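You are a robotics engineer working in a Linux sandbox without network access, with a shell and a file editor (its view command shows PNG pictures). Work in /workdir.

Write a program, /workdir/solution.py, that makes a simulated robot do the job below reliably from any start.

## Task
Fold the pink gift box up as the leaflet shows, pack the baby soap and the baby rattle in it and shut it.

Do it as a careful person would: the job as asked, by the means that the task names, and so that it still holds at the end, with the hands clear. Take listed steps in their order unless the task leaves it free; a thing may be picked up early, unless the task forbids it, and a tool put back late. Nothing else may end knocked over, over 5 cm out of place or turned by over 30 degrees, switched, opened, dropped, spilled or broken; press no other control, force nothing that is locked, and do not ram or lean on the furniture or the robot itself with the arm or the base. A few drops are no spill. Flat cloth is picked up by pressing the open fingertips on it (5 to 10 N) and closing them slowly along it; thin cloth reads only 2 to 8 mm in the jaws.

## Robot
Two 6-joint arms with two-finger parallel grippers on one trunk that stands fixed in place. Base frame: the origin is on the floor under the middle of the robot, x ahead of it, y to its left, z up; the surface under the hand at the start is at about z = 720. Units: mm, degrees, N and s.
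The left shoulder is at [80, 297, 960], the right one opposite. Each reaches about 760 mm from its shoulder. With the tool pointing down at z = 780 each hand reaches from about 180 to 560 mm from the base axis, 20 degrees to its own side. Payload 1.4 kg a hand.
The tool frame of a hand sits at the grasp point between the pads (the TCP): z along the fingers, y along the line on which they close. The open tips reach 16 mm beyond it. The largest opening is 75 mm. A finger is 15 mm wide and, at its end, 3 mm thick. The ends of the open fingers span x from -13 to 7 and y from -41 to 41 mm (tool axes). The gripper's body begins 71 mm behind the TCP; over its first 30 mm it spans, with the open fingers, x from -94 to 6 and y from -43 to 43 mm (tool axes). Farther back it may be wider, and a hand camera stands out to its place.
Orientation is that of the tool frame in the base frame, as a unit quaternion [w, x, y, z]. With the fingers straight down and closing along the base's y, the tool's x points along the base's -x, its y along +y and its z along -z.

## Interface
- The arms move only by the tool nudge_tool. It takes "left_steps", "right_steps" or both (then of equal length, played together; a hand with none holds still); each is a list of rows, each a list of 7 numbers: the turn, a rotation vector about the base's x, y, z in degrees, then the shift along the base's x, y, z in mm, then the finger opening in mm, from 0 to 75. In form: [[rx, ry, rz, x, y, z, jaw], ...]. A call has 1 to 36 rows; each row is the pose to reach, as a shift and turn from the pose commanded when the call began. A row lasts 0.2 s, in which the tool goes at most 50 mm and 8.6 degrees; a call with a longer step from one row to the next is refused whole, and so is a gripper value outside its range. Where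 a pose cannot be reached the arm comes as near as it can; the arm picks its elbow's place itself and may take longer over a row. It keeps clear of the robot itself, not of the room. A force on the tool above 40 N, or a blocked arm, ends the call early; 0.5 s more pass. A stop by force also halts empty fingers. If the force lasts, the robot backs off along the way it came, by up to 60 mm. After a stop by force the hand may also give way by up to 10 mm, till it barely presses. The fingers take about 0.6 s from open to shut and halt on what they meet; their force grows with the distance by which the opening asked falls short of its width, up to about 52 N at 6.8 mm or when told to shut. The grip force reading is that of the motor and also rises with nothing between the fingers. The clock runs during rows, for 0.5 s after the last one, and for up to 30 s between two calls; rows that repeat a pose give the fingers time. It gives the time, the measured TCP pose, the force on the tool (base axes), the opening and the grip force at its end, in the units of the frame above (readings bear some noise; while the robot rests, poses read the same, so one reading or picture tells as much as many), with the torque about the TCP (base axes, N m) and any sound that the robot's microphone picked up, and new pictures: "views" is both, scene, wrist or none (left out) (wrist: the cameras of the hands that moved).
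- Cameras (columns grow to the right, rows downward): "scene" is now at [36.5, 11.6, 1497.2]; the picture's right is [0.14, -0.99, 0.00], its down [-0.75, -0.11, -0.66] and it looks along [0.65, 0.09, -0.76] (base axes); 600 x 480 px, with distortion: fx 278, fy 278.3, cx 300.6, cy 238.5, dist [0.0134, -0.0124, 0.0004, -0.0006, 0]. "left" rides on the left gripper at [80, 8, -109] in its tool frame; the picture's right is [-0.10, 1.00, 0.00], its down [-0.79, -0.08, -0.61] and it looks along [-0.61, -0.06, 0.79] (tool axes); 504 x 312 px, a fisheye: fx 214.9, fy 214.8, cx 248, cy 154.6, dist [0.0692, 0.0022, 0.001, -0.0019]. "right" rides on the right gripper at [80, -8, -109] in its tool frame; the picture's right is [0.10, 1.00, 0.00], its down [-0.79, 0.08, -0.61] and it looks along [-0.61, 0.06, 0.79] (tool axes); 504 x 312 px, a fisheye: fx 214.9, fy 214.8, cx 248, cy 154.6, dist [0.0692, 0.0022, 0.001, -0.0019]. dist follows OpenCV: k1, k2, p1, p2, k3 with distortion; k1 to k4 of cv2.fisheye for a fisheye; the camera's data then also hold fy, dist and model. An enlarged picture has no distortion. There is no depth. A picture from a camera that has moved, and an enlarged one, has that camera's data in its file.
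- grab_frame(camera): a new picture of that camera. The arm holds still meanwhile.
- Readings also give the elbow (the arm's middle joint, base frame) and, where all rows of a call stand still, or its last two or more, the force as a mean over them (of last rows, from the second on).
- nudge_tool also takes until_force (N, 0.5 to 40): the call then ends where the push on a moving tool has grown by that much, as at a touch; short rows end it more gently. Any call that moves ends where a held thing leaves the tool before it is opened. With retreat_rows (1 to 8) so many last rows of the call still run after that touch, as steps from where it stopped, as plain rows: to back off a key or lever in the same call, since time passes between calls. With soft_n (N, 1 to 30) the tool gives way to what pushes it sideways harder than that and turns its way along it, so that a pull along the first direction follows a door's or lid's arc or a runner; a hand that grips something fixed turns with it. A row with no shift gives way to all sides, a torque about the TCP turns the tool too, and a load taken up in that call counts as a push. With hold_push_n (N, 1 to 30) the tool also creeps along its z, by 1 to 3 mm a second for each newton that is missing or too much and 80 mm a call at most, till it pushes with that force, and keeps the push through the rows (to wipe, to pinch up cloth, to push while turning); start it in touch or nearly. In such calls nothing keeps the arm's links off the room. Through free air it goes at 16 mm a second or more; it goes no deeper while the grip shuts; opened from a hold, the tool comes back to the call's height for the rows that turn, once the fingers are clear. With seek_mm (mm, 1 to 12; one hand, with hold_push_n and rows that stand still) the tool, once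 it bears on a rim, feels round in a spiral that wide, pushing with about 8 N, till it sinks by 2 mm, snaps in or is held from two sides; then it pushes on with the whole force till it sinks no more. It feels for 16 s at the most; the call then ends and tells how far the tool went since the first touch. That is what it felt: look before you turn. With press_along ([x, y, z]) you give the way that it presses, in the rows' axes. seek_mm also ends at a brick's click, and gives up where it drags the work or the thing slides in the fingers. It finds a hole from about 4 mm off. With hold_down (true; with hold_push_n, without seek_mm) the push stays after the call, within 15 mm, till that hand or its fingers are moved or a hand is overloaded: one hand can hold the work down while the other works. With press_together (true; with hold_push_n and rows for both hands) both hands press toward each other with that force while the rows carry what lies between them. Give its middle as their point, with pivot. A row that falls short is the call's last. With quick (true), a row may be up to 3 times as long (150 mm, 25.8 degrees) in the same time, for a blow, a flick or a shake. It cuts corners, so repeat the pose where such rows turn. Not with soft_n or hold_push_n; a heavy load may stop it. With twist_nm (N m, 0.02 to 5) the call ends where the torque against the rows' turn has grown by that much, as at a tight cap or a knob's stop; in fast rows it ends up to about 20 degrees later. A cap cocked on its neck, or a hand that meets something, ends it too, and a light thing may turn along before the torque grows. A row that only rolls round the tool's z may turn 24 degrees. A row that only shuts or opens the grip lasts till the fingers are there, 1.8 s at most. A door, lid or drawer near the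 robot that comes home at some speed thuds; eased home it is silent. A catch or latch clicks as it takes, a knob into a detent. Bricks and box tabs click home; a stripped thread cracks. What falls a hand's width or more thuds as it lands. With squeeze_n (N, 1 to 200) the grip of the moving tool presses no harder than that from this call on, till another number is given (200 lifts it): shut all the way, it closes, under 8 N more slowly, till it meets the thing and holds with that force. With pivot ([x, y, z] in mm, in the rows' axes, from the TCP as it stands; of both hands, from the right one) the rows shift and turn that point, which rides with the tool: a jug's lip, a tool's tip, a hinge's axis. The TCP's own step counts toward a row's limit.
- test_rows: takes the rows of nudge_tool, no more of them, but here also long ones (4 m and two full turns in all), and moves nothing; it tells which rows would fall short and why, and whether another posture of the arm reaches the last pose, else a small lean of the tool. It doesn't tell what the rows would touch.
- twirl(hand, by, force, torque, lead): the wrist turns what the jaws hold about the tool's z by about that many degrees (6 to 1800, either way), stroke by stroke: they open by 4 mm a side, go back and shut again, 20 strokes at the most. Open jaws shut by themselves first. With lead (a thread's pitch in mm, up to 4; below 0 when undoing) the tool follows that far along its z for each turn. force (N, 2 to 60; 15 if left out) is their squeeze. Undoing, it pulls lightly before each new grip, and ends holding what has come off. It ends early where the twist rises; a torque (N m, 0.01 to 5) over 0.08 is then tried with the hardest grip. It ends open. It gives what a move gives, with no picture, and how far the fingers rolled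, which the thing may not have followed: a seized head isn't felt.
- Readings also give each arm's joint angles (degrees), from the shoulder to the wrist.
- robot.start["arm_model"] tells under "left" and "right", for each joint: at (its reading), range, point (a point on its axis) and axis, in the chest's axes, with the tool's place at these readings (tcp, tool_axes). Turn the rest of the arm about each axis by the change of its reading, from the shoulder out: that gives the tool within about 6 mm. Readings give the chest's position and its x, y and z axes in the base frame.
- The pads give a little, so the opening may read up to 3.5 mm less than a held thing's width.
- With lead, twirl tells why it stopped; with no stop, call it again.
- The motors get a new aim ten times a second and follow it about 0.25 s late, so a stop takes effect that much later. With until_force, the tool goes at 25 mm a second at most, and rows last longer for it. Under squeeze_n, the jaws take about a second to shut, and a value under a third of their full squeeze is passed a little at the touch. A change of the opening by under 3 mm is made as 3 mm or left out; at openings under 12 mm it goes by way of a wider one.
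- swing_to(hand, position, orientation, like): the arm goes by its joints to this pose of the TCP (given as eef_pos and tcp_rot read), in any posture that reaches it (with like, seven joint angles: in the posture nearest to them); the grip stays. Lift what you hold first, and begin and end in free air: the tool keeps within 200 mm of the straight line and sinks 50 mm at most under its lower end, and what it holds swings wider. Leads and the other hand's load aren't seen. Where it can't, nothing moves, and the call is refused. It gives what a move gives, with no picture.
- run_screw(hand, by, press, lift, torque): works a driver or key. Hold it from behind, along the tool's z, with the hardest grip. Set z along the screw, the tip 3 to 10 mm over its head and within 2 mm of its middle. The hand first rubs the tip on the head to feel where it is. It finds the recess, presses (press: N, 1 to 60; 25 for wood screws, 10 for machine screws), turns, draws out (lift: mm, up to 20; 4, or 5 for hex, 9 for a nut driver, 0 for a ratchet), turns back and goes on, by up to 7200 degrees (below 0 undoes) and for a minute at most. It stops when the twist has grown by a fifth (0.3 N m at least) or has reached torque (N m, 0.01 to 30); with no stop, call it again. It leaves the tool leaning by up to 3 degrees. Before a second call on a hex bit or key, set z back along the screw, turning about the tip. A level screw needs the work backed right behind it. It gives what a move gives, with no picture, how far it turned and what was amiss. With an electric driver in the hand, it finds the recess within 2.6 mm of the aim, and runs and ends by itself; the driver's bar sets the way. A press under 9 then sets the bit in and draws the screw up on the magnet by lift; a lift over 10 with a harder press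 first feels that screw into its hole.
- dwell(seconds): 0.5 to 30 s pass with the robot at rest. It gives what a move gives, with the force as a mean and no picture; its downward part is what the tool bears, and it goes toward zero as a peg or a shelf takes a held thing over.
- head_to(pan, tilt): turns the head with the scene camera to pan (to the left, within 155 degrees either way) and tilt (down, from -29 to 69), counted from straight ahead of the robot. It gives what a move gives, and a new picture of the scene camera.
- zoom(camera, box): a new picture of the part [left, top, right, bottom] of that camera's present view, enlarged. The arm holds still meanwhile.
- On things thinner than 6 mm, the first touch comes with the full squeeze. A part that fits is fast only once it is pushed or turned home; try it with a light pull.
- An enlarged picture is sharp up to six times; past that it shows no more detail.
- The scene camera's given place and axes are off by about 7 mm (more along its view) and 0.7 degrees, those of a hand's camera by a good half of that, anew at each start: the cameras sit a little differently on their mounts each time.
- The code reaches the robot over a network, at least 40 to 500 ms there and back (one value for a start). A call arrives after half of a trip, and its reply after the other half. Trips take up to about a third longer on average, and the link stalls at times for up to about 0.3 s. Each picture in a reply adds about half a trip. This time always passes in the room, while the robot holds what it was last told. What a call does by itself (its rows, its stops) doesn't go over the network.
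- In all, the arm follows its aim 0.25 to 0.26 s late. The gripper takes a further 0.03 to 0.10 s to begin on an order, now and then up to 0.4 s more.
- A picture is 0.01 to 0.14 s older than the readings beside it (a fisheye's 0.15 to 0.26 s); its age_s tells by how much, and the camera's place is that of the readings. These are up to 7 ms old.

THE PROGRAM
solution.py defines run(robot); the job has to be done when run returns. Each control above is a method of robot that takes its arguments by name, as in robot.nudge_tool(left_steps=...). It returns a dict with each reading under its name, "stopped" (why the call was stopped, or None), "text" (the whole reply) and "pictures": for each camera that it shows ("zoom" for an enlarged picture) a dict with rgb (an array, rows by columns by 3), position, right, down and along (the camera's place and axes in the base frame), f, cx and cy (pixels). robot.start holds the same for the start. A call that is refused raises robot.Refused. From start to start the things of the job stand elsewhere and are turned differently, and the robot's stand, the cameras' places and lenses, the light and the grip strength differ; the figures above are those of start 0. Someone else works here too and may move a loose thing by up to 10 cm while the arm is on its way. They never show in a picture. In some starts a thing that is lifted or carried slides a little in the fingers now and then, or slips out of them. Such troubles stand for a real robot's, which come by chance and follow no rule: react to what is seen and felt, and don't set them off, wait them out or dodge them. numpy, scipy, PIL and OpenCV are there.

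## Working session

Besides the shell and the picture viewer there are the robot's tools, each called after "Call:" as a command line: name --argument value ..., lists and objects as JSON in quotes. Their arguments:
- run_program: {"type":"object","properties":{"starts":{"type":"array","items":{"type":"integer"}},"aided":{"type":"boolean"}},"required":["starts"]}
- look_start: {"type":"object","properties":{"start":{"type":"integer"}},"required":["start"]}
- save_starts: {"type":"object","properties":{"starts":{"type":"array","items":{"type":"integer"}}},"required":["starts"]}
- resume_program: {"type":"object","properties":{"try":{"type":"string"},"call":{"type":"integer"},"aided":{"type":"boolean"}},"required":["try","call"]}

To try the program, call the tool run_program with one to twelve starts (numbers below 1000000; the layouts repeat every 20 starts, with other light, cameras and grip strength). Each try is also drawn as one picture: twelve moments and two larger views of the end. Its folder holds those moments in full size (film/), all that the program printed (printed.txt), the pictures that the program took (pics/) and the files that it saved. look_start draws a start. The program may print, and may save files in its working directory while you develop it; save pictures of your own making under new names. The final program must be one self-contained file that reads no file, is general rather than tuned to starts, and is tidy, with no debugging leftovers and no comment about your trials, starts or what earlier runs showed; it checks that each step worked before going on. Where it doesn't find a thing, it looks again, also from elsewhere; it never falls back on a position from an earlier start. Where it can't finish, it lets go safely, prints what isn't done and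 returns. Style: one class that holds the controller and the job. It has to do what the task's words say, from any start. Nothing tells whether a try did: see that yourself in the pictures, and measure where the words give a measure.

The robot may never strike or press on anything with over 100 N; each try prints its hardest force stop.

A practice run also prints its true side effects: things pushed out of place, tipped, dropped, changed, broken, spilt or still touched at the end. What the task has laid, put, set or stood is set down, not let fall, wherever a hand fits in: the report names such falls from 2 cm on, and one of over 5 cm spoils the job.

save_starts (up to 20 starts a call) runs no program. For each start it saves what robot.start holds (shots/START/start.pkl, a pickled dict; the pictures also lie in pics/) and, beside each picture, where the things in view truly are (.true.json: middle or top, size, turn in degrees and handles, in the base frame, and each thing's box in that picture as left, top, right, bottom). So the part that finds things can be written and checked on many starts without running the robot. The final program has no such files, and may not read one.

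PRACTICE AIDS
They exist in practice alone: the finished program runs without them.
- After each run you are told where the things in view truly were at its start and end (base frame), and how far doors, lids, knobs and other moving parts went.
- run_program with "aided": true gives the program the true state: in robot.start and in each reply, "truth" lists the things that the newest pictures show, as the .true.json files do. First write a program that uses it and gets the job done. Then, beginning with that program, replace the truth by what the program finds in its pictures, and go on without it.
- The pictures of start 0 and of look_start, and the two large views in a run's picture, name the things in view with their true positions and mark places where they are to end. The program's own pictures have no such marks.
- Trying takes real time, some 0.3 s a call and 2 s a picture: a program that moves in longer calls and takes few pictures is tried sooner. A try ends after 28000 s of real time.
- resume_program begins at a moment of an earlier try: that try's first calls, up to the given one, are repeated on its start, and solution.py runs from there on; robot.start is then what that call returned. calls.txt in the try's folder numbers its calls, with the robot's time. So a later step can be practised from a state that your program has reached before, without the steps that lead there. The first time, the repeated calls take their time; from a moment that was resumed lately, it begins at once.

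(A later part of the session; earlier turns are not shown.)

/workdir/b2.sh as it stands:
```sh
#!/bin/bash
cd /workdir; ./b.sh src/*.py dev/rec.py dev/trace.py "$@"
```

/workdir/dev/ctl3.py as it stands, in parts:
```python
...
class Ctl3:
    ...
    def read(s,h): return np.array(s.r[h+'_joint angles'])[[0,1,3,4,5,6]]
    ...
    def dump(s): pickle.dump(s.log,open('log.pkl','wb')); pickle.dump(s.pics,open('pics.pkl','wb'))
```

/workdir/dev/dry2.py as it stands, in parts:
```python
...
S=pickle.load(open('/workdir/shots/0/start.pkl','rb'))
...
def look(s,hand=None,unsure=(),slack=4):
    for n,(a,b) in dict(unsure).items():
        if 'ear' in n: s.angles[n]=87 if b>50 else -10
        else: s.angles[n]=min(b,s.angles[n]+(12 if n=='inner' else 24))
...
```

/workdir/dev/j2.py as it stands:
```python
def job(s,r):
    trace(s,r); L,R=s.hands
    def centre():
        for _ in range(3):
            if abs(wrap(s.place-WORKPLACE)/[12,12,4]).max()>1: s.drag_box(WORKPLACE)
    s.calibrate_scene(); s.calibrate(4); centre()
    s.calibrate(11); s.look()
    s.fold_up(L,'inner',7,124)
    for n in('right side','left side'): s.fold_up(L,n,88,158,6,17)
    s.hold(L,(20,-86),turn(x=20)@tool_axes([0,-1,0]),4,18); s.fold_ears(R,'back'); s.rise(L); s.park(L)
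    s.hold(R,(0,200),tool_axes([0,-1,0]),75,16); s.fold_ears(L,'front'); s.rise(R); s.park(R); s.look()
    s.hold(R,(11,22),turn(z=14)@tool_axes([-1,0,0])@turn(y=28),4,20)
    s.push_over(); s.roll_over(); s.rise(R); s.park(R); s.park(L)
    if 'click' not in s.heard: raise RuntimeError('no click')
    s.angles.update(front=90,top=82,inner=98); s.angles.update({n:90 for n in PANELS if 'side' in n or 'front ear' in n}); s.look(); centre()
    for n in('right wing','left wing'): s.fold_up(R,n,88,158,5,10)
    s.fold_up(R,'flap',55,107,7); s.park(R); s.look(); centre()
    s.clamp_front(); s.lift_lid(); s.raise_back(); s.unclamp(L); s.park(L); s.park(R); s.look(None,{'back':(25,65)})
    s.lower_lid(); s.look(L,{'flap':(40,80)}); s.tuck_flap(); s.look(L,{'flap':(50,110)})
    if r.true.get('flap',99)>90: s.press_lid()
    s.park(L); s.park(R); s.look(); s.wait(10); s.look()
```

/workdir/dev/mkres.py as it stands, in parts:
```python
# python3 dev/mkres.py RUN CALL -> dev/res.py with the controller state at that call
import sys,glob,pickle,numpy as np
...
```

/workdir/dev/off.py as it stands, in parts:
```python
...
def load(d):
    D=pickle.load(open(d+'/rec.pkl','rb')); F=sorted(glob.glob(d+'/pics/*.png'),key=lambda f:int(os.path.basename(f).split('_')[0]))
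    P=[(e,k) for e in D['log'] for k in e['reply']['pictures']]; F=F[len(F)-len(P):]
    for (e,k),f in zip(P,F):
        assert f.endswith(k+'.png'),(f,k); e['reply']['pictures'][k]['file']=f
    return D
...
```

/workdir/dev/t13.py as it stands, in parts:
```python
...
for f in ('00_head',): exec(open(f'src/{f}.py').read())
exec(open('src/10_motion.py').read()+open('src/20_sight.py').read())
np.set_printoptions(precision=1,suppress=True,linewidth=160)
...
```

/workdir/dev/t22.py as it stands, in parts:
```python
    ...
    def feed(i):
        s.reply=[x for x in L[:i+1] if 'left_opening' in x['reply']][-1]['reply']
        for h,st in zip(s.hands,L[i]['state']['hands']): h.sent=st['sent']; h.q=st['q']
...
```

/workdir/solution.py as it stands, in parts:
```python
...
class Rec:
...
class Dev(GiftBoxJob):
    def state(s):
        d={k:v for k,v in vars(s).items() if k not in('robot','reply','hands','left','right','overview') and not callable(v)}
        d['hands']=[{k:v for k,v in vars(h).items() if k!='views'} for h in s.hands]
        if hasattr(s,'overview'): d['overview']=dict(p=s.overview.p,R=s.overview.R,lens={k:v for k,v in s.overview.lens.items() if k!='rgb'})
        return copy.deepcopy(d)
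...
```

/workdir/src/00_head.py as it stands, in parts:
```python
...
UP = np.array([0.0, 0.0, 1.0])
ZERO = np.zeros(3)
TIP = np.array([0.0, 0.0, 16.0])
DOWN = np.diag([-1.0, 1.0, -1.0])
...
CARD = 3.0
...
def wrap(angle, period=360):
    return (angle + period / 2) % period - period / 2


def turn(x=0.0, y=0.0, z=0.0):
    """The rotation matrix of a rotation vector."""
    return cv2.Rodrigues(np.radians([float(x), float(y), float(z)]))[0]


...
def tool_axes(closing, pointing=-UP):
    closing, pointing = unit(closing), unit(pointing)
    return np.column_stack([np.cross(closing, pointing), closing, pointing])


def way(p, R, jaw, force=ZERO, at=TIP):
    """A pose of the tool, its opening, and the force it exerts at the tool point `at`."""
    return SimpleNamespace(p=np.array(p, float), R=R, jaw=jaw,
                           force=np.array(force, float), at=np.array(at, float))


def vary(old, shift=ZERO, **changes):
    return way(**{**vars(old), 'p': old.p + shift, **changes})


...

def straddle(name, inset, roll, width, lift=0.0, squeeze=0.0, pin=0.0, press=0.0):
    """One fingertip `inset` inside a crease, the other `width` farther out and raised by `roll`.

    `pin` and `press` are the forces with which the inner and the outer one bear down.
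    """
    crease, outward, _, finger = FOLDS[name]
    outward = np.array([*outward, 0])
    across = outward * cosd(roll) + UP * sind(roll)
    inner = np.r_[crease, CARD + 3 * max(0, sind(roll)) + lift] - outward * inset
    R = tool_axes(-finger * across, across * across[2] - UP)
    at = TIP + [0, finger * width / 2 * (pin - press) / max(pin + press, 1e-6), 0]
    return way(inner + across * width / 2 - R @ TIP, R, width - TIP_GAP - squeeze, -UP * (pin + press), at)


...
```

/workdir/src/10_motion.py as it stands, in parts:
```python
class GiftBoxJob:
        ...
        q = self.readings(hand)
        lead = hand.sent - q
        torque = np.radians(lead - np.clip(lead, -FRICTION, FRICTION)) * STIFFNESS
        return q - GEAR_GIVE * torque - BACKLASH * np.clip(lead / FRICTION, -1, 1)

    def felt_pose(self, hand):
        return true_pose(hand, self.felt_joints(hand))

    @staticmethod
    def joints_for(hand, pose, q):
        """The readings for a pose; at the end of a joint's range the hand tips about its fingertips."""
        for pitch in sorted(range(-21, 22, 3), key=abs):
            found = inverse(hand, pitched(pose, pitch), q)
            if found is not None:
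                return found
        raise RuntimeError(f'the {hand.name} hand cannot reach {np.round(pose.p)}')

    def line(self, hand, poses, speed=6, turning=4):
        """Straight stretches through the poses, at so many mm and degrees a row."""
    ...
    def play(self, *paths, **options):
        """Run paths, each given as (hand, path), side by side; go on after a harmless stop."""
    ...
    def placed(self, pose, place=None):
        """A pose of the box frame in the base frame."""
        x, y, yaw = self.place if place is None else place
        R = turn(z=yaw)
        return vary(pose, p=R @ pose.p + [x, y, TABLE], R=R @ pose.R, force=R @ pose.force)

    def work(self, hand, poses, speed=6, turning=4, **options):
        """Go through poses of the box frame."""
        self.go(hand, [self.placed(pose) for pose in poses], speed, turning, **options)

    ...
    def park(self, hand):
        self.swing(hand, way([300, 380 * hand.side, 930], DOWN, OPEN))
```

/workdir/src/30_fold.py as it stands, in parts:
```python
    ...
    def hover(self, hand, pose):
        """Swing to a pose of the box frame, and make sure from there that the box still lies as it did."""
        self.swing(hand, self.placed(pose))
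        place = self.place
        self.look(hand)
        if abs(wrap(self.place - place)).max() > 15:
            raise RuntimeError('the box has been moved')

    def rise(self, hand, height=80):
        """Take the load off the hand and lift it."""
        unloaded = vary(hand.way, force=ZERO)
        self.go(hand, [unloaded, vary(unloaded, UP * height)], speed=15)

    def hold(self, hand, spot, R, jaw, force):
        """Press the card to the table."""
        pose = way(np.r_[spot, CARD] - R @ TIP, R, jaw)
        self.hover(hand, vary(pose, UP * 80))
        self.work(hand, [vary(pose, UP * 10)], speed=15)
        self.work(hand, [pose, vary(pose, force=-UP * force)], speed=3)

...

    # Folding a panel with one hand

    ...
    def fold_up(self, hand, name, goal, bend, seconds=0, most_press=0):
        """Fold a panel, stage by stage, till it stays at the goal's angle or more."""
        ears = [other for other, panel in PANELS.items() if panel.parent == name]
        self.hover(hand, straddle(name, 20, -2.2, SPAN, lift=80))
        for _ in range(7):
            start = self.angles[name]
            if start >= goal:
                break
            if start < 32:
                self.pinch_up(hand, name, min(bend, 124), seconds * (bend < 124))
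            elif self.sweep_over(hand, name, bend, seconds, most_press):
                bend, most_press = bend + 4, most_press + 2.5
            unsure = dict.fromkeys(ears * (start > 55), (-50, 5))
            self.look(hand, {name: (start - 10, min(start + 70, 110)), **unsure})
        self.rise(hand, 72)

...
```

```bash
cd /workdir && python3 - <<'E'
import re
p='src/30_fold.py'; s=open(p).read()
a=s.index("    def hold(self, hand, spot"); b=s.index("    # Folding a panel with one hand")
s=s[:a]+'''    def hold(self, hand, pose):
        """Press the card to the table."""
        unloaded = vary(pose, force=ZERO)
        self.hover(hand, vary(unloaded, UP * 80))
        self.work(hand, [vary(unloaded, UP * 10)], speed=15)
        self.work(hand, [unloaded, pose], speed=3)

    def drag_box(self, goal):
        """Press on the box's base and lid and slide it to the goal. One hand alone cannot turn it."""
        grips = []
        for hand, spots in ((self.left, [(0, 0), (-50, 0), (50, -40), (60, -95)]),
                            (self.right, [(0, 190), (-60, 190), (-60, 140), (60, 190)])):
            grips += [(hand, pose) for pose in (pressing(spot, 13) for spot in spots)
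                      if self.can_reach(hand, [self.placed(vary(pose, UP * lift), place)
                                               for place in (self.place, goal) for lift in (0, 80)])][:1]
        if not grips:
            raise RuntimeError('no hand can reach the box')
        for hand, pose in grips:
            self.hold(hand, pose)
        change = wrap(goal - self.place, [1e6, 1e6, 360]) * [1, 1, len(grips) - 1]
        pulls = [np.zeros(3) for _ in grips]
        for share in (0.2, 0.4, 0.6, 0.8, 1, 1, 1, 1):
            self.play(*[(hand, self.line(hand, [vary(pose, force=pose.force + pull)] * 2, turning=2))
                        for (hand, spot), pull in zip(grips, pulls)
                        for pose in [self.placed(spot, self.place + share * change)]])
            for (hand, _), pull in zip(grips, pulls):
                pull[:2] = np.clip(pull + self.shortfall(hand) / 7, -8, 8)[:2]
        self.place = self.place + change
        for hand, _ in grips:
            self.rise(hand)
            self.park(hand)
        self.look(slack=8)

'''+s[b:]
s=s.replace("dict.fromkeys(ears * (start > 55), (-50, 5))","{ear: (-50, 5) for ear in ears if start > 55}")
open(p,'w').write(s)
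p='src/10_motion.py'; s=open(p).read()
s=s.replace('''    @staticmethod
    def can_reach''','''    def shortfall(self, hand):
        """How far the fingertips have stayed behind where they are to be."""
        p, R = self.felt_pose(hand)
        return hand.way.p - p + (hand.way.R - R) @ TIP

    @staticmethod
    def can_reach''')
open(p,'w').write(s)
p='src/00_head.py'; s=open(p).read()
s=s.replace('''def straddle(name''','''def pressing(spot, force, R=DOWN @ turn(z=180), jaw=4):
    """The fingertips bearing down on a spot of the flat card."""
    return way(np.r_[spot, CARD] - R @ TIP, R, jaw, -UP * force)


def straddle(name''')
open(p,'w').write(s)
p='dev/j2.py'; s=open(p).read()
s=s.replace("s.hold(L,(20,-86),turn(x=20)@tool_axes([0,-1,0]),4,18)","s.hold(L,pressing((20,-86),18,turn(x=20)@tool_axes([0,-1,0])))")
s=s.replace("s.hold(R,(0,200),tool_axes([0,-1,0]),75,16)","s.hold(R,pressing((0,200),16,jaw=75))")
s=s.replace("s.hold(R,(11,22),turn(z=14)@tool_axes([-1,0,0])@turn(y=28),4,20)","s.hold(R,pressing((11,22),20,turn(z=14)@tool_axes([-1,0,0])@turn(y=28)))")
open(p,'w').write(s)
E
cat > dev/mkres2.py <<'E'
"""python3 dev/mkres2.py RUNDIR CALL -> dev/res.py (state after that call)"""
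import sys,pickle,base64,zlib
d=pickle.load(open(f'runs/{sys.argv[1]}/rec.pkl','rb')); n=int(sys.argv[2])-d.get('n0',0); log=d['log']
st=dict(log[n]['state'] if n<len(log) else d['end']); st['hands']=log[n-1]['state']['hands']
print(log[n-1]['call'],log[n-1]['where'],log[n-1]['reply'].get('stopped'),log[n-1]['true'])
blob=base64.b64encode(zlib.compress(pickle.dumps(dict(state=st,true=log[n-1]['true'],n=int(sys.argv[2]),reply=[l['reply'] for l in log[:n] if 'left_opening' in l['reply']][-1])))).decode()
open('dev/res.py','w').write(f'''
RES={blob!r}
def run(robot):
    import base64,zlib
    d=pickle.loads(zlib.decompress(base64.b64decode(RES))); st=d['state']
    r=Rec(robot); r.true={{**d['true'],**r.true}}; r.n=d['n']; s=Dev.__new__(Dev); r.job=s
    s.robot=r; s.reply={{**d['reply'],**robot.start}}
    s.left,s.right=s.hands=tuple(SimpleNamespace(**h,views=[]) for h in st.pop('hands'))
    s.overview=SimpleNamespace(**st.pop('overview'),pink=np.zeros((480,600))); vars(s).update(st)
    try: job(s,r)
    except Exception as e: print('FAIL',r.n,repr(e),[f'{{x.name}}:{{x.lineno}}' for x in traceback.extract_tb(e.__traceback__)][1:])
    finally: pickle.dump(dict(log=r.log,n0=d['n'],end=s.state()),open('rec.pkl','wb'))
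''')
E
./b2.sh dev/j2.py; cat dev/dry2.py | head -60; python3 - <<'E'
import sys; sys.path.insert(0,'/workdir')
import solution as S, numpy as np
print(S.pressing((0,0),1).R, S.tool_axes([0,-1,0]))
E
```

```text
# kinematic dry run: readings follow commands, looks are scripted
import pickle,sys,numpy as np,os
G={'__name__':'x'}; exec(compile(open('/workdir/solution.py').read(),'solution.py','exec'),G); globals().update(G)
os.chdir('/tmp')
S=pickle.load(open('/workdir/shots/0/start.pkl','rb'))
place=np.array([float(a) for a in sys.argv[1:4]])
class Fake:
    Refused=KeyError
    def __init__(s): s.start=dict(S); s.t=0; s.jaw={'left':75,'right':75}
    def __getattr__(s,k):
        def f(**kw):
            r=dict(S,pictures={},stopped=None,text='')
            s.t+=.5+.2*len(kw.get('left_steps') or kw.get('right_steps') or [])+kw.get('seconds',0); r['time_s']=s.t
            for h in JOB[0].hands:
                r[h.name+'_joint angles']=np.insert(h.q,2,0)
                if h.name+'_steps' in kw: s.jaw[h.name]=kw[h.name+'_steps'][-1][6]
                r[h.name+'_opening']=s.jaw[h.name]
            if kw.get('squeeze_n')==24: r['heard']='click'
            return r
        return f
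JOB=[]
def cs(s): JOB.append(s); s.place=place; s.park(s.left); s.park(s.right); s.robot.true['place']=place
def look(s,hand=None,unsure=(),slack=4):
    for n,(a,b) in dict(unsure).items():
        if 'ear' in n: s.angles[n]=87 if b>50 else -10
        else: s.angles[n]=min(b,s.angles[n]+(12 if n=='inner' else 24))
GiftBoxJob.calibrate_scene=cs; GiftBoxJob.calibrate=lambda s,n:0; GiftBoxJob.look=look
if len(sys.argv)>4: exec(open(sys.argv[4]).read())
r=Fake(); G['run'](r); print('ok',r.t)
[[ 1.  0.  0.]
 [ 0. -1.  0.]
 [ 0.  0. -1.]] [[ 1.  0. -0.]
 [ 0. -1. -0.]
 [-0.  0. -1.]]
```

```bash
cd /workdir && sed -i 's/change = wrap(goal - self.place, \[1e6, 1e6, 360\]) \*/change = (goal - self.place) */; s/abs(wrap(self.place - place)).max()/abs(self.place - place).max()/' src/30_fold.py && sed -i 's/R=DOWN @ turn(z=180), jaw=4/R=tool_axes([0, -1, 0]), jaw=4/' src/00_head.py && ./b2.sh dev/j2.py && python3 dev/dry2.py 301 37 159; python3 dev/dry2.py 467 -39 151;  python3 dev/dry2.py 365 31 205; python3 dev/dry2.py 277 -107 213
```

```text
ok 603.5000000000002
ok 603.7000000000003
ok 601.1000000000003
ok 604.3000000000002
```

Call:
run_program --starts '[0,8,13,15]' --aided true

```text
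start 0: the program ran to its end; ended at 528 s after 292 calls; force stops 1, the hardest at 40 N; side effects: gift box front is still touched; gift box right back ear is still touched; picture: runs/046_start0/film.png
truly, at the start (base frame, mm): pink gift box middle [429.0, 115.0, 721.0], turned 178.0 degrees; baby soap middle [547.0, 313.0, 729.0], turned 113.0 degrees; pink gift box inside top [429.0, 113.0, 723.0], turned 178.0 degrees; baby rattle middle [533.0, -309.0, 729.0], turned 130.0 degrees; pink gift box inner wall middle [434.0, 268.0, 721.0], turned to -0.0 degrees (shut 90.0, open 0.0); pink gift box wall top middle [433.0, 238.0, 721.0], turned to -0.0 degrees (shut 90.0, open 0.0); pink gift box front wall middle [432.0, 208.0, 721.0], turned to -0.0 degrees (shut 90.0, open 0.0); pink gift box right front ear middle [319.0, 211.0, 721.0], turned to -0.0 degrees (shut 90.0, open 0.0); pink gift box left front ear middle [545.0, 204.0, 721.0], turned to -0.0 degrees (shut 90.0, open 0.0); pink gift box right side middle [316.0, 119.0, 721.0], turned to -0.0 degrees (shut 90.0, open 0.0); pink gift box left side middle [542.0, 112.0, 721.0], turned to -0.0 degrees (shut 90.0, open 0.0); pink gift box back wall middle [426.0, 22.0, 721.0], turned to -0.0 degrees (shut 90.0, open 0.0); pink gift box right back ear middle [313.0, 26.0, 721.0], turned to 0.0 degrees (shut 90.0, open 0.0); pink gift box left back ear middle [539.0, 19.0, 721.0], turned to 0.0 degrees (shut 90.0, open 0.0); pink gift box lid middle [423.0, -66.0, 721.0], turned to -0.0 degrees (shut 90.0, open 0.0); pink gift box right lid wing middle [321.0, -66.0, 721.0], turned to 0.0 degrees (shut 90.0, open 0.0)
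truly, at the end (base frame, mm): pink gift box middle [376.0, 44.0, 722.0], turned -179.0 degrees; baby soap middle [547.0, 313.0, 729.0], turned 113.0 degrees; pink gift box inside top [376.0, 42.0, 723.0], turned -179.0 degrees; baby rattle middle [533.0, -309.0, 729.0], turned 130.0 degrees; pink gift box right back ear middle [300.0, 6.0, 749.0], turned to 154.5 degrees (shut 90.0, open 0.0); pink gift box front wall middle [375.0, 137.0, 721.0], turned to -0.0 degrees (shut 90.0, open 0.0); pink gift box right side middle [287.0, 42.0, 748.0], turned to 85.1 degrees (shut 90.0, open 0.0); pink gift box wall top middle [374.0, 167.0, 722.0], turned to 0.4 degrees (shut 90.0, open 0.0); pink gift box inner wall middle [374.0, 196.0, 727.0], turned to 12.1 degrees (shut 90.0, open 0.0); pink gift box right front ear middle [268.0, 128.0, 746.0], turned to -38.9 degrees (shut 90.0, open 0.0); pink gift box back wall middle [378.0, -50.0, 722.0], turned to -0.0 degrees (shut 90.0, open 0.0); pink gift box left front ear middle [473.0, 135.0, 748.0], turned to -23.2 degrees (shut 90.0, open 0.0); pink gift box left side middle [463.0, 45.0, 748.0], turned to 89.3 degrees (shut 90.0, open 0.0); pink gift box right lid wing middle [277.0, -142.0, 722.0], turned to 0.1 degrees (shut 90.0, open 0.0); pink gift box lid middle [379.0, -138.0, 722.0], turned to 0.1 degrees (shut 90.0, open 0.0); pink gift box left back ear middle [476.0, -45.0, 748.0], turned to -23.2 degrees (shut 90.0, open 0.0)
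truly, parts that move: pink gift box inner wall turns from 90 (shut) to 0 (open) degrees: -0 at the start, -0 to 35.2 on the way, 12.1 at the end; pink gift box wall top turns from 90 (shut) to 0 (open) degrees: -0 at the start, -0 to 14.1 on the way, 0.4 at the end; pink gift box front wall turns from 90 (shut) to 0 (open) degrees: -0 at the start, -0.1 to 0.2 on the way, -0 at the end; pink gift box right front ear turns from 90 (shut) to 0 (open) degrees: -0 at the start, -72.4 to -0 on the way, -38.9 at the end; pink gift box left front ear turns from 90 (shut) to 0 (open) degrees: -0 at the start, -46.4 to -0 on the way, -23.2 at the end; pink gift box right side turns from 90 (shut) to 0 (open) degrees: -0 at the start, -0 to 159.1 on the way, 85.1 at the end; pink gift box left side turns from 90 (shut) to 0 (open) degrees: -0 at the start, -0 to 151.3 on the way, 89.3 at the end; pink gift box back wall turns from 90 (shut) to 0 (open) degrees: -0 at the start, -0.1 to 0.1 on the way, -0 at the end
NOTE 263 468.0 stopped in row 20 (left hand): the arm was blocked (hand on something outside); the comman ['stopped in row 20 (left hand): the arm was blocked (hand on something outside); the commanded pose is now the measured one']
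NOTE 292 528.4 stopped in row 22 (left hand): the force on the tool passed its limit at 40 N (the reading ['stopped in row 22 (left hand): the force on the tool passed its limit at 40 N (the readings are from after the stop); the commanded pose is now the me']
FAIL 292 RuntimeError('stopped in row 22 (left hand): the force on the tool passed its limit at 40 N (the readings are from after the stop); the commanded pose is now the measured one') ['job:1197', 'fold_ears:945', 'fork_ear:935', 'work:512', 'go:502', 'wrapped:1170', 'play:497']

start 8: the program ran to its end; ended at 494 s after 263 calls; force stops 0; side effects: gift box is still touched; picture: runs/046_start8/film.png
truly, at the start (base frame, mm): pink gift box middle [301.0, 37.0, 721.0], turned 159.0 degrees; baby soap middle [496.0, 259.0, 729.0], turned 179.0 degrees; pink gift box inside top [300.0, 36.0, 723.0], turned 159.0 degrees; baby rattle middle [519.0, -275.0, 729.0], turned 177.0 degrees; pink gift box inner wall middle [355.0, 180.0, 721.0], turned to 0.0 degrees (shut 90.0, open 0.0); pink gift box wall top middle [345.0, 152.0, 721.0], turned to -0.0 degrees (shut 90.0, open 0.0); pink gift box front wall middle [334.0, 124.0, 721.0], turned to -0.0 degrees (shut 90.0, open 0.0); pink gift box left front ear middle [440.0, 83.0, 721.0], turned to -0.0 degrees (shut 90.0, open 0.0); pink gift box right front ear middle [228.0, 164.0, 721.0], turned to -0.0 degrees (shut 90.0, open 0.0); pink gift box left side middle [407.0, -3.0, 721.0], turned to -0.0 degrees (shut 90.0, open 0.0); pink gift box right side middle [195.0, 77.0, 721.0], turned to -0.0 degrees (shut 90.0, open 0.0); pink gift box lid flap middle [207.0, -210.0, 721.0], turned to 0.0 degrees (shut 90.0, open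 0.0); screwdriver middle [580.0, -419.0, 731.0], turned 84.0 degrees; pink gift box back wall middle [268.0, -50.0, 721.0], turned to -0.0 degrees (shut 90.0, open 0.0); pink gift box left back ear middle [374.0, -90.0, 721.0], turned to 0.0 degrees (shut 90.0, open 0.0); pink gift box left lid wing middle [330.0, -171.0, 721.0], turned to 0.0 degrees (shut 90.0, open 0.0)
truly, at the end (base frame, mm): pink gift box middle [391.0, 38.0, 722.0], turned 175.0 degrees; baby soap middle [496.0, 259.0, 729.0], turned 179.0 degrees; pink gift box inside top [391.0, 37.0, 723.0], turned 175.0 degrees; baby rattle middle [519.0, -275.0, 729.0], turned 177.0 degrees; pink gift box left front ear middle [511.0, 121.0, 730.0], turned to 0.0 degrees (shut 90.0, open 0.0); pink gift box left side middle [502.0, 29.0, 730.0], turned to 18.5 degrees (shut 90.0, open 0.0); pink gift box front wall middle [399.0, 131.0, 722.0], turned to 0.1 degrees (shut 90.0, open 0.0); pink gift box wall top middle [402.0, 161.0, 722.0], turned to 3.2 degrees (shut 90.0, open 0.0); pink gift box inner wall middle [405.0, 190.0, 728.0], turned to 9.2 degrees (shut 90.0, open 0.0); pink gift box left back ear middle [494.0, -64.0, 730.0], turned to 0.0 degrees (shut 90.0, open 0.0); pink gift box back wall middle [383.0, -54.0, 722.0], turned to 0.0 degrees (shut 90.0, open 0.0); pink gift box right side middle [307.0, 46.0, 748.0], turned to 93.7 degrees (shut 90.0, open 0.0); pink gift box right front ear middle [296.0, 134.0, 749.0], turned to -38.3 degrees (shut 90.0, open 0.0); pink gift box left lid wing middle [476.0, -154.0, 722.0], turned to 0.1 degrees (shut 90.0, open 0.0); pink gift box right back ear middle [281.0, -38.0, 749.0], turned to -38.4 degrees (shut 90.0, open 0.0); pink gift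 box lid middle [375.0, -142.0, 722.0], turned to -0.0 degrees (shut 90.0, open 0.0)
truly, parts that move: pink gift box inner wall turns from 90 (shut) to 0 (open) degrees: 0 at the start, -0.2 to 30.3 on the way, 9.2 at the end; pink gift box wall top turns from 90 (shut) to 0 (open) degrees: -0 at the start, -0 to 18.3 on the way, 3.2 at the end; pink gift box front wall turns from 90 (shut) to 0 (open) degrees: -0 at the start, -0.1 to 0.1 on the way, 0.1 at the end; pink gift box left front ear turns from 90 (shut) to 0 (open) degrees: -0 at the start, -0 to -0 on the way, 0 at the end; pink gift box right front ear turns from 90 (shut) to 0 (open) degrees: -0 at the start, -70.2 to -0 on the way, -38.3 at the end; pink gift box left side turns from 90 (shut) to 0 (open) degrees: -0 at the start, -0 to 18.5 on the way, 18.5 at the end; pink gift box right side turns from 90 (shut) to 0 (open) degrees: -0 at the start, -0 to 158.4 on the way, 93.7 at the end; pink gift box lid flap turns from 90 (shut) to 0 (open) degrees: 0 at the start, 0 to 0.1 on the way, 0.1 at the end
NOTE 260 486.9 stopped in row 10 (left hand): the arm was blocked (hand on something outside); the comman ['stopped in row 10 (left hand): the arm was blocked (hand on something outside); the commanded pose is now the measured one']
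NOTE 261 489.0 stopped in row 4 (left hand): the arm was blocked (hand on something outside); the command ['stopped in row 4 (left hand): the arm was blocked (hand on something outside); the commanded pose is now the measured one']
NOTE 262 491.1 stopped in row 4 (left hand): the arm was blocked (hand on something outside); the command ['stopped in row 4 (left hand): the arm was blocked (hand on something outside); the commanded pose is now the measured one']
NOTE 263 493.3 stopped in row 4 (left hand): the arm was blocked (hand on something outside); the command ['stopped in row 4 (left hand): the arm was blocked (hand on something outside); the commanded pose is now the measured one']
FAIL 263 RuntimeError('stopped in row 4 (left hand): the arm was blocked (hand on something outside); the commanded pose is now the measured one') ['job:1196', 'fold_up:906', 'pinch_up:863', 'work:512', 'go:502', 'wrapped:1170', 'play:497']

start 13: the program ran to its end; ended at 382 s after 234 calls; force stops 0; side effects: gift box is still touched; picture: runs/046_start13/film.png
truly, at the start (base frame, mm): pink gift box middle [467.0, -39.0, 721.0], turned 151.0 degrees; baby soap middle [633.0, 181.0, 729.0], turned 73.0 degrees; pink gift box inside top [466.0, -40.0, 723.0], turned 151.0 degrees; baby rattle middle [644.0, -381.0, 729.0], turned 114.0 degrees; pink gift box lid flap middle [339.0, -271.0, 721.0], turned to 0.0 degrees (shut 90.0, open 0.0); pink gift box lid middle [380.0, -198.0, 721.0], turned to -0.0 degrees (shut 90.0, open 0.0); pink gift box left lid wing middle [467.0, -249.0, 721.0], turned to 0.0 degrees (shut 90.0, open 0.0); pink gift box right lid wing middle [289.0, -151.0, 721.0], turned to 0.0 degrees (shut 90.0, open 0.0);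 loose right pink cabinet door middle [742.0, 677.0, 855.0], turned 132.0 degrees; screwdriver middle [768.0, 401.0, 733.0], turned 42.0 degrees
truly, at the end (base frame, mm): pink gift box middle [413.0, 36.0, 721.0], turned 170.0 degrees; baby soap middle [633.0, 181.0, 729.0], turned 73.0 degrees; pink gift box inside top [412.0, 34.0, 723.0], turned 170.0 degrees; baby rattle middle [644.0, -381.0, 729.0], turned 114.0 degrees; pink gift box right front ear middle [333.0, 144.0, 746.0], turned to 0.1 degrees (shut 90.0, open 0.0); pink gift box right side middle [317.0, 53.0, 746.0], turned to 65.7 degrees (shut 90.0, open 0.0); pink gift box front wall middle [429.0, 127.0, 722.0], turned to 0.2 degrees (shut 90.0, open 0.0); pink gift box wall top middle [434.0, 157.0, 722.0], turned to 0.7 degrees (shut 90.0, open 0.0); pink gift box inner wall middle [439.0, 185.0, 728.0], turned to 12.4 degrees (shut 90.0, open 0.0); pink gift box right back ear middle [300.0, -38.0, 746.0], turned to 0.0 degrees (shut 90.0, open 0.0); pink gift box back wall middle [396.0, -56.0, 722.0], turned to 0.0 degrees (shut 90.0, open 0.0); pink gift box left front ear middle [540.0, 107.0, 722.0], turned to 0.0 degrees (shut 90.0, open 0.0); pink gift box left side middle [524.0, 16.0, 722.0], turned to 0.0 degrees (shut 90.0, open 0.0); pink gift box right lid wing middle [280.0, -128.0, 722.0], turned to 0.1 degrees (shut 90.0, open 0.0); pink gift box left back ear middle [508.0, -75.0, 722.0], turned to 0.0 degrees (shut 90.0, open 0.0); pink gift box lid middle [381.0, -143.0, 722.0], turned to -0.0 degrees (shut 90.0, open 0.0)
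truly, parts that move: pink gift box lid flap turns from 90 (shut) to 0 (open) degrees: 0 at the start, 0 to 0.1 on the way, 0.1 at the end; pink gift box lid turns from 90 (shut) to 0 (open) degrees: -0 at the start, -0.1 to -0 on the way, -0 at the end; pink gift box left lid wing turns from 90 (shut) to 0 (open) degrees: 0 at the start, 0 to 0.1 on the way, 0.1 at the end; pink gift box right lid wing turns from 90 (shut) to 0 (open) degrees: 0 at the start, 0 to 0.1 on the way, 0.1 at the end; pink gift box right front ear turns from 90 (shut) to 0 (open) degrees: -0 at the start, -0 to 0.1 on the way, 0.1 at the end; pink gift box right side turns from 90 (shut) to 0 (open) degrees: -0 at the start, -0 to 129.5 on the way, 65.7 at the end; pink gift box inner wall turns from 90 (shut) to 0 (open) degrees: -0 at the start, -0.1 to 34.7 on the way, 12.4 at the end; pink gift box wall top turns from 90 (shut) to 0 (open) degrees: -0 at the start, -0 to 13.3 on the way, 0.7 at the end
FAIL 234 RuntimeError('the left hand cannot reach [378.  86. 750.]') ['job:1196', 'fold_up:907', 'sweep_over:890', 'work:512', 'go:502', 'line:439', 'joints_for:427']

start 15: the program ran to its end; ended at 422 s after 223 calls; force stops 1, the hardest at 40 N; side effects: gift box is still touched; gift box right side is still touched; picture: runs/046_start15/film.png
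truly, at the start (base frame, mm): pink gift box middle [365.0, 31.0, 721.0], turned -155.0 degrees; baby soap middle [562.0, 244.0, 729.0], turned -156.0 degrees; pink gift box inside top [365.0, 30.0, 723.0], turned -155.0 degrees; baby rattle middle [603.0, -325.0, 729.0], turned 7.0 degrees; right pink door pivot pin middle [508.0, 749.0, 866.0], slid to -0.0 (shut 0.0, open 8.0); pink gift box inner wall middle [299.0, 169.0, 721.0], turned to -0.0 degrees (shut 90.0, open 0.0); pink gift box right lid wing middle [352.0, -179.0, 721.0], turned to 0.0 degrees (shut 90.0, open 0.0); cabinet top panel middle [334.0, -765.0, 740.0], turned -94.0 degrees; pink gift box left front ear middle [427.0, 164.0, 721.0], turned to -0.0 degrees (shut 90.0, open 0.0); screwdriver middle [718.0, 501.0, 733.0], turned 42.0 degrees; pink gift box wall top middle [312.0, 143.0, 721.0], turned to -0.0 degrees (shut 90.0, open 0.0); pink gift box lid flap middle [479.0, -208.0, 721.0], turned to 0.0 degrees (shut 90.0, open 0.0); loose right pink cabinet door middle [692.0, 777.0, 855.0], turned 132.0 degrees; pink gift box front wall middle [325.0, 116.0, 721.0], turned to -0.0 degrees (shut 90.0, open 0.0)
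truly, at the end (base frame, mm): pink gift box middle [368.0, 35.0, 721.0], turned -165.0 degrees; baby soap middle [562.0, 244.0, 729.0], turned -156.0 degrees; pink gift box inside top [369.0, 34.0, 723.0], turned -165.0 degrees; baby rattle middle [603.0, -325.0, 729.0], turned 7.0 degrees; pink gift box right front ear middle [243.0, 97.0, 740.0], turned to 0.1 degrees (shut 90.0, open 0.0); pink gift box right side middle [267.0, 8.0, 741.0], turned to 45.5 degrees (shut 90.0, open 0.0); pink gift box front wall middle [344.0, 125.0, 722.0], turned to 0.0 degrees (shut 90.0, open 0.0); pink gift box wall top middle [336.0, 154.0, 722.0], turned to 3.3 degrees (shut 90.0, open 0.0); pink gift box inner wall middle [329.0, 182.0, 727.0], turned to 8.5 degrees (shut 90.0, open 0.0); pink gift box right back ear middle [291.0, -81.0, 740.0], turned to 0.0 degrees (shut 90.0, open 0.0); pink gift box back wall middle [393.0, -55.0, 722.0], turned to 0.0 degrees (shut 90.0, open 0.0); pink gift box left front ear middle [453.0, 154.0, 722.0], turned to 0.1 degrees (shut 90.0, open 0.0); pink gift box left side middle [478.0, 65.0, 722.0], turned to 0.0 degrees (shut 90.0, open 0.0); pink gift box right lid wing middle [318.0, -169.0, 722.0], turned to 0.1 degrees (shut 90.0, open 0.0); pink gift box lid middle [416.0, -140.0, 722.0], turned to -0.0 degrees (shut 90.0, open 0.0); pink gift box left back ear middle [502.0, -25.0, 722.0], turned to 0.0 degrees (shut 90.0, open 0.0)
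truly, parts that move: right pink door pivot pin slides from 0 (shut) to 8 (open) mm: -0 at the start, -0 to -0 on the way, -0 at the end; pink gift box inner wall turns from 90 (shut) to 0 (open) degrees: -0 at the start, -0 to 28.8 on the way, 8.5 at the end; pink gift box right lid wing turns from 90 (shut) to 0 (open) degrees: 0 at the start, 0 to 0.1 on the way, 0.1 at the end; pink gift box left front ear turns from 90 (shut) to 0 (open) degrees: -0 at the start, -0 to 0.1 on the way, 0.1 at the end; pink gift box wall top turns from 90 (shut) to 0 (open) degrees: -0 at the start, -0 to 18.7 on the way, 3.3 at the end; pink gift box lid flap turns from 90 (shut) to 0 (open) degrees: 0 at the start, 0 to 0.1 on the way, 0.1 at the end; pink gift box front wall turns from 90 (shut) to 0 (open) degrees: -0 at the start, -0.1 to -0 on the way, 0 at the end; pink gift box right front ear turns from 90 (shut) to 0 (open) degrees: -0 at the start, -0 to 0.1 on the way, 0.1 at the end
NOTE 223 421.7 stopped in row 10 (left hand): the force on the tool passed its limit at 40 N (the reading ['stopped in row 10 (left hand): the force on the tool passed its limit at 40 N (the readings are from after the stop); the commanded pose is now the me']
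FAIL 223 RuntimeError('stopped in row 10 (left hand): the force on the tool passed its limit at 40 N (the readings are from after the stop); the commanded pose is now the measured one') ['job:1196', 'fold_up:906', 'pinch_up:863', 'work:512', 'go:502', 'wrapped:1170', 'play:497']
```

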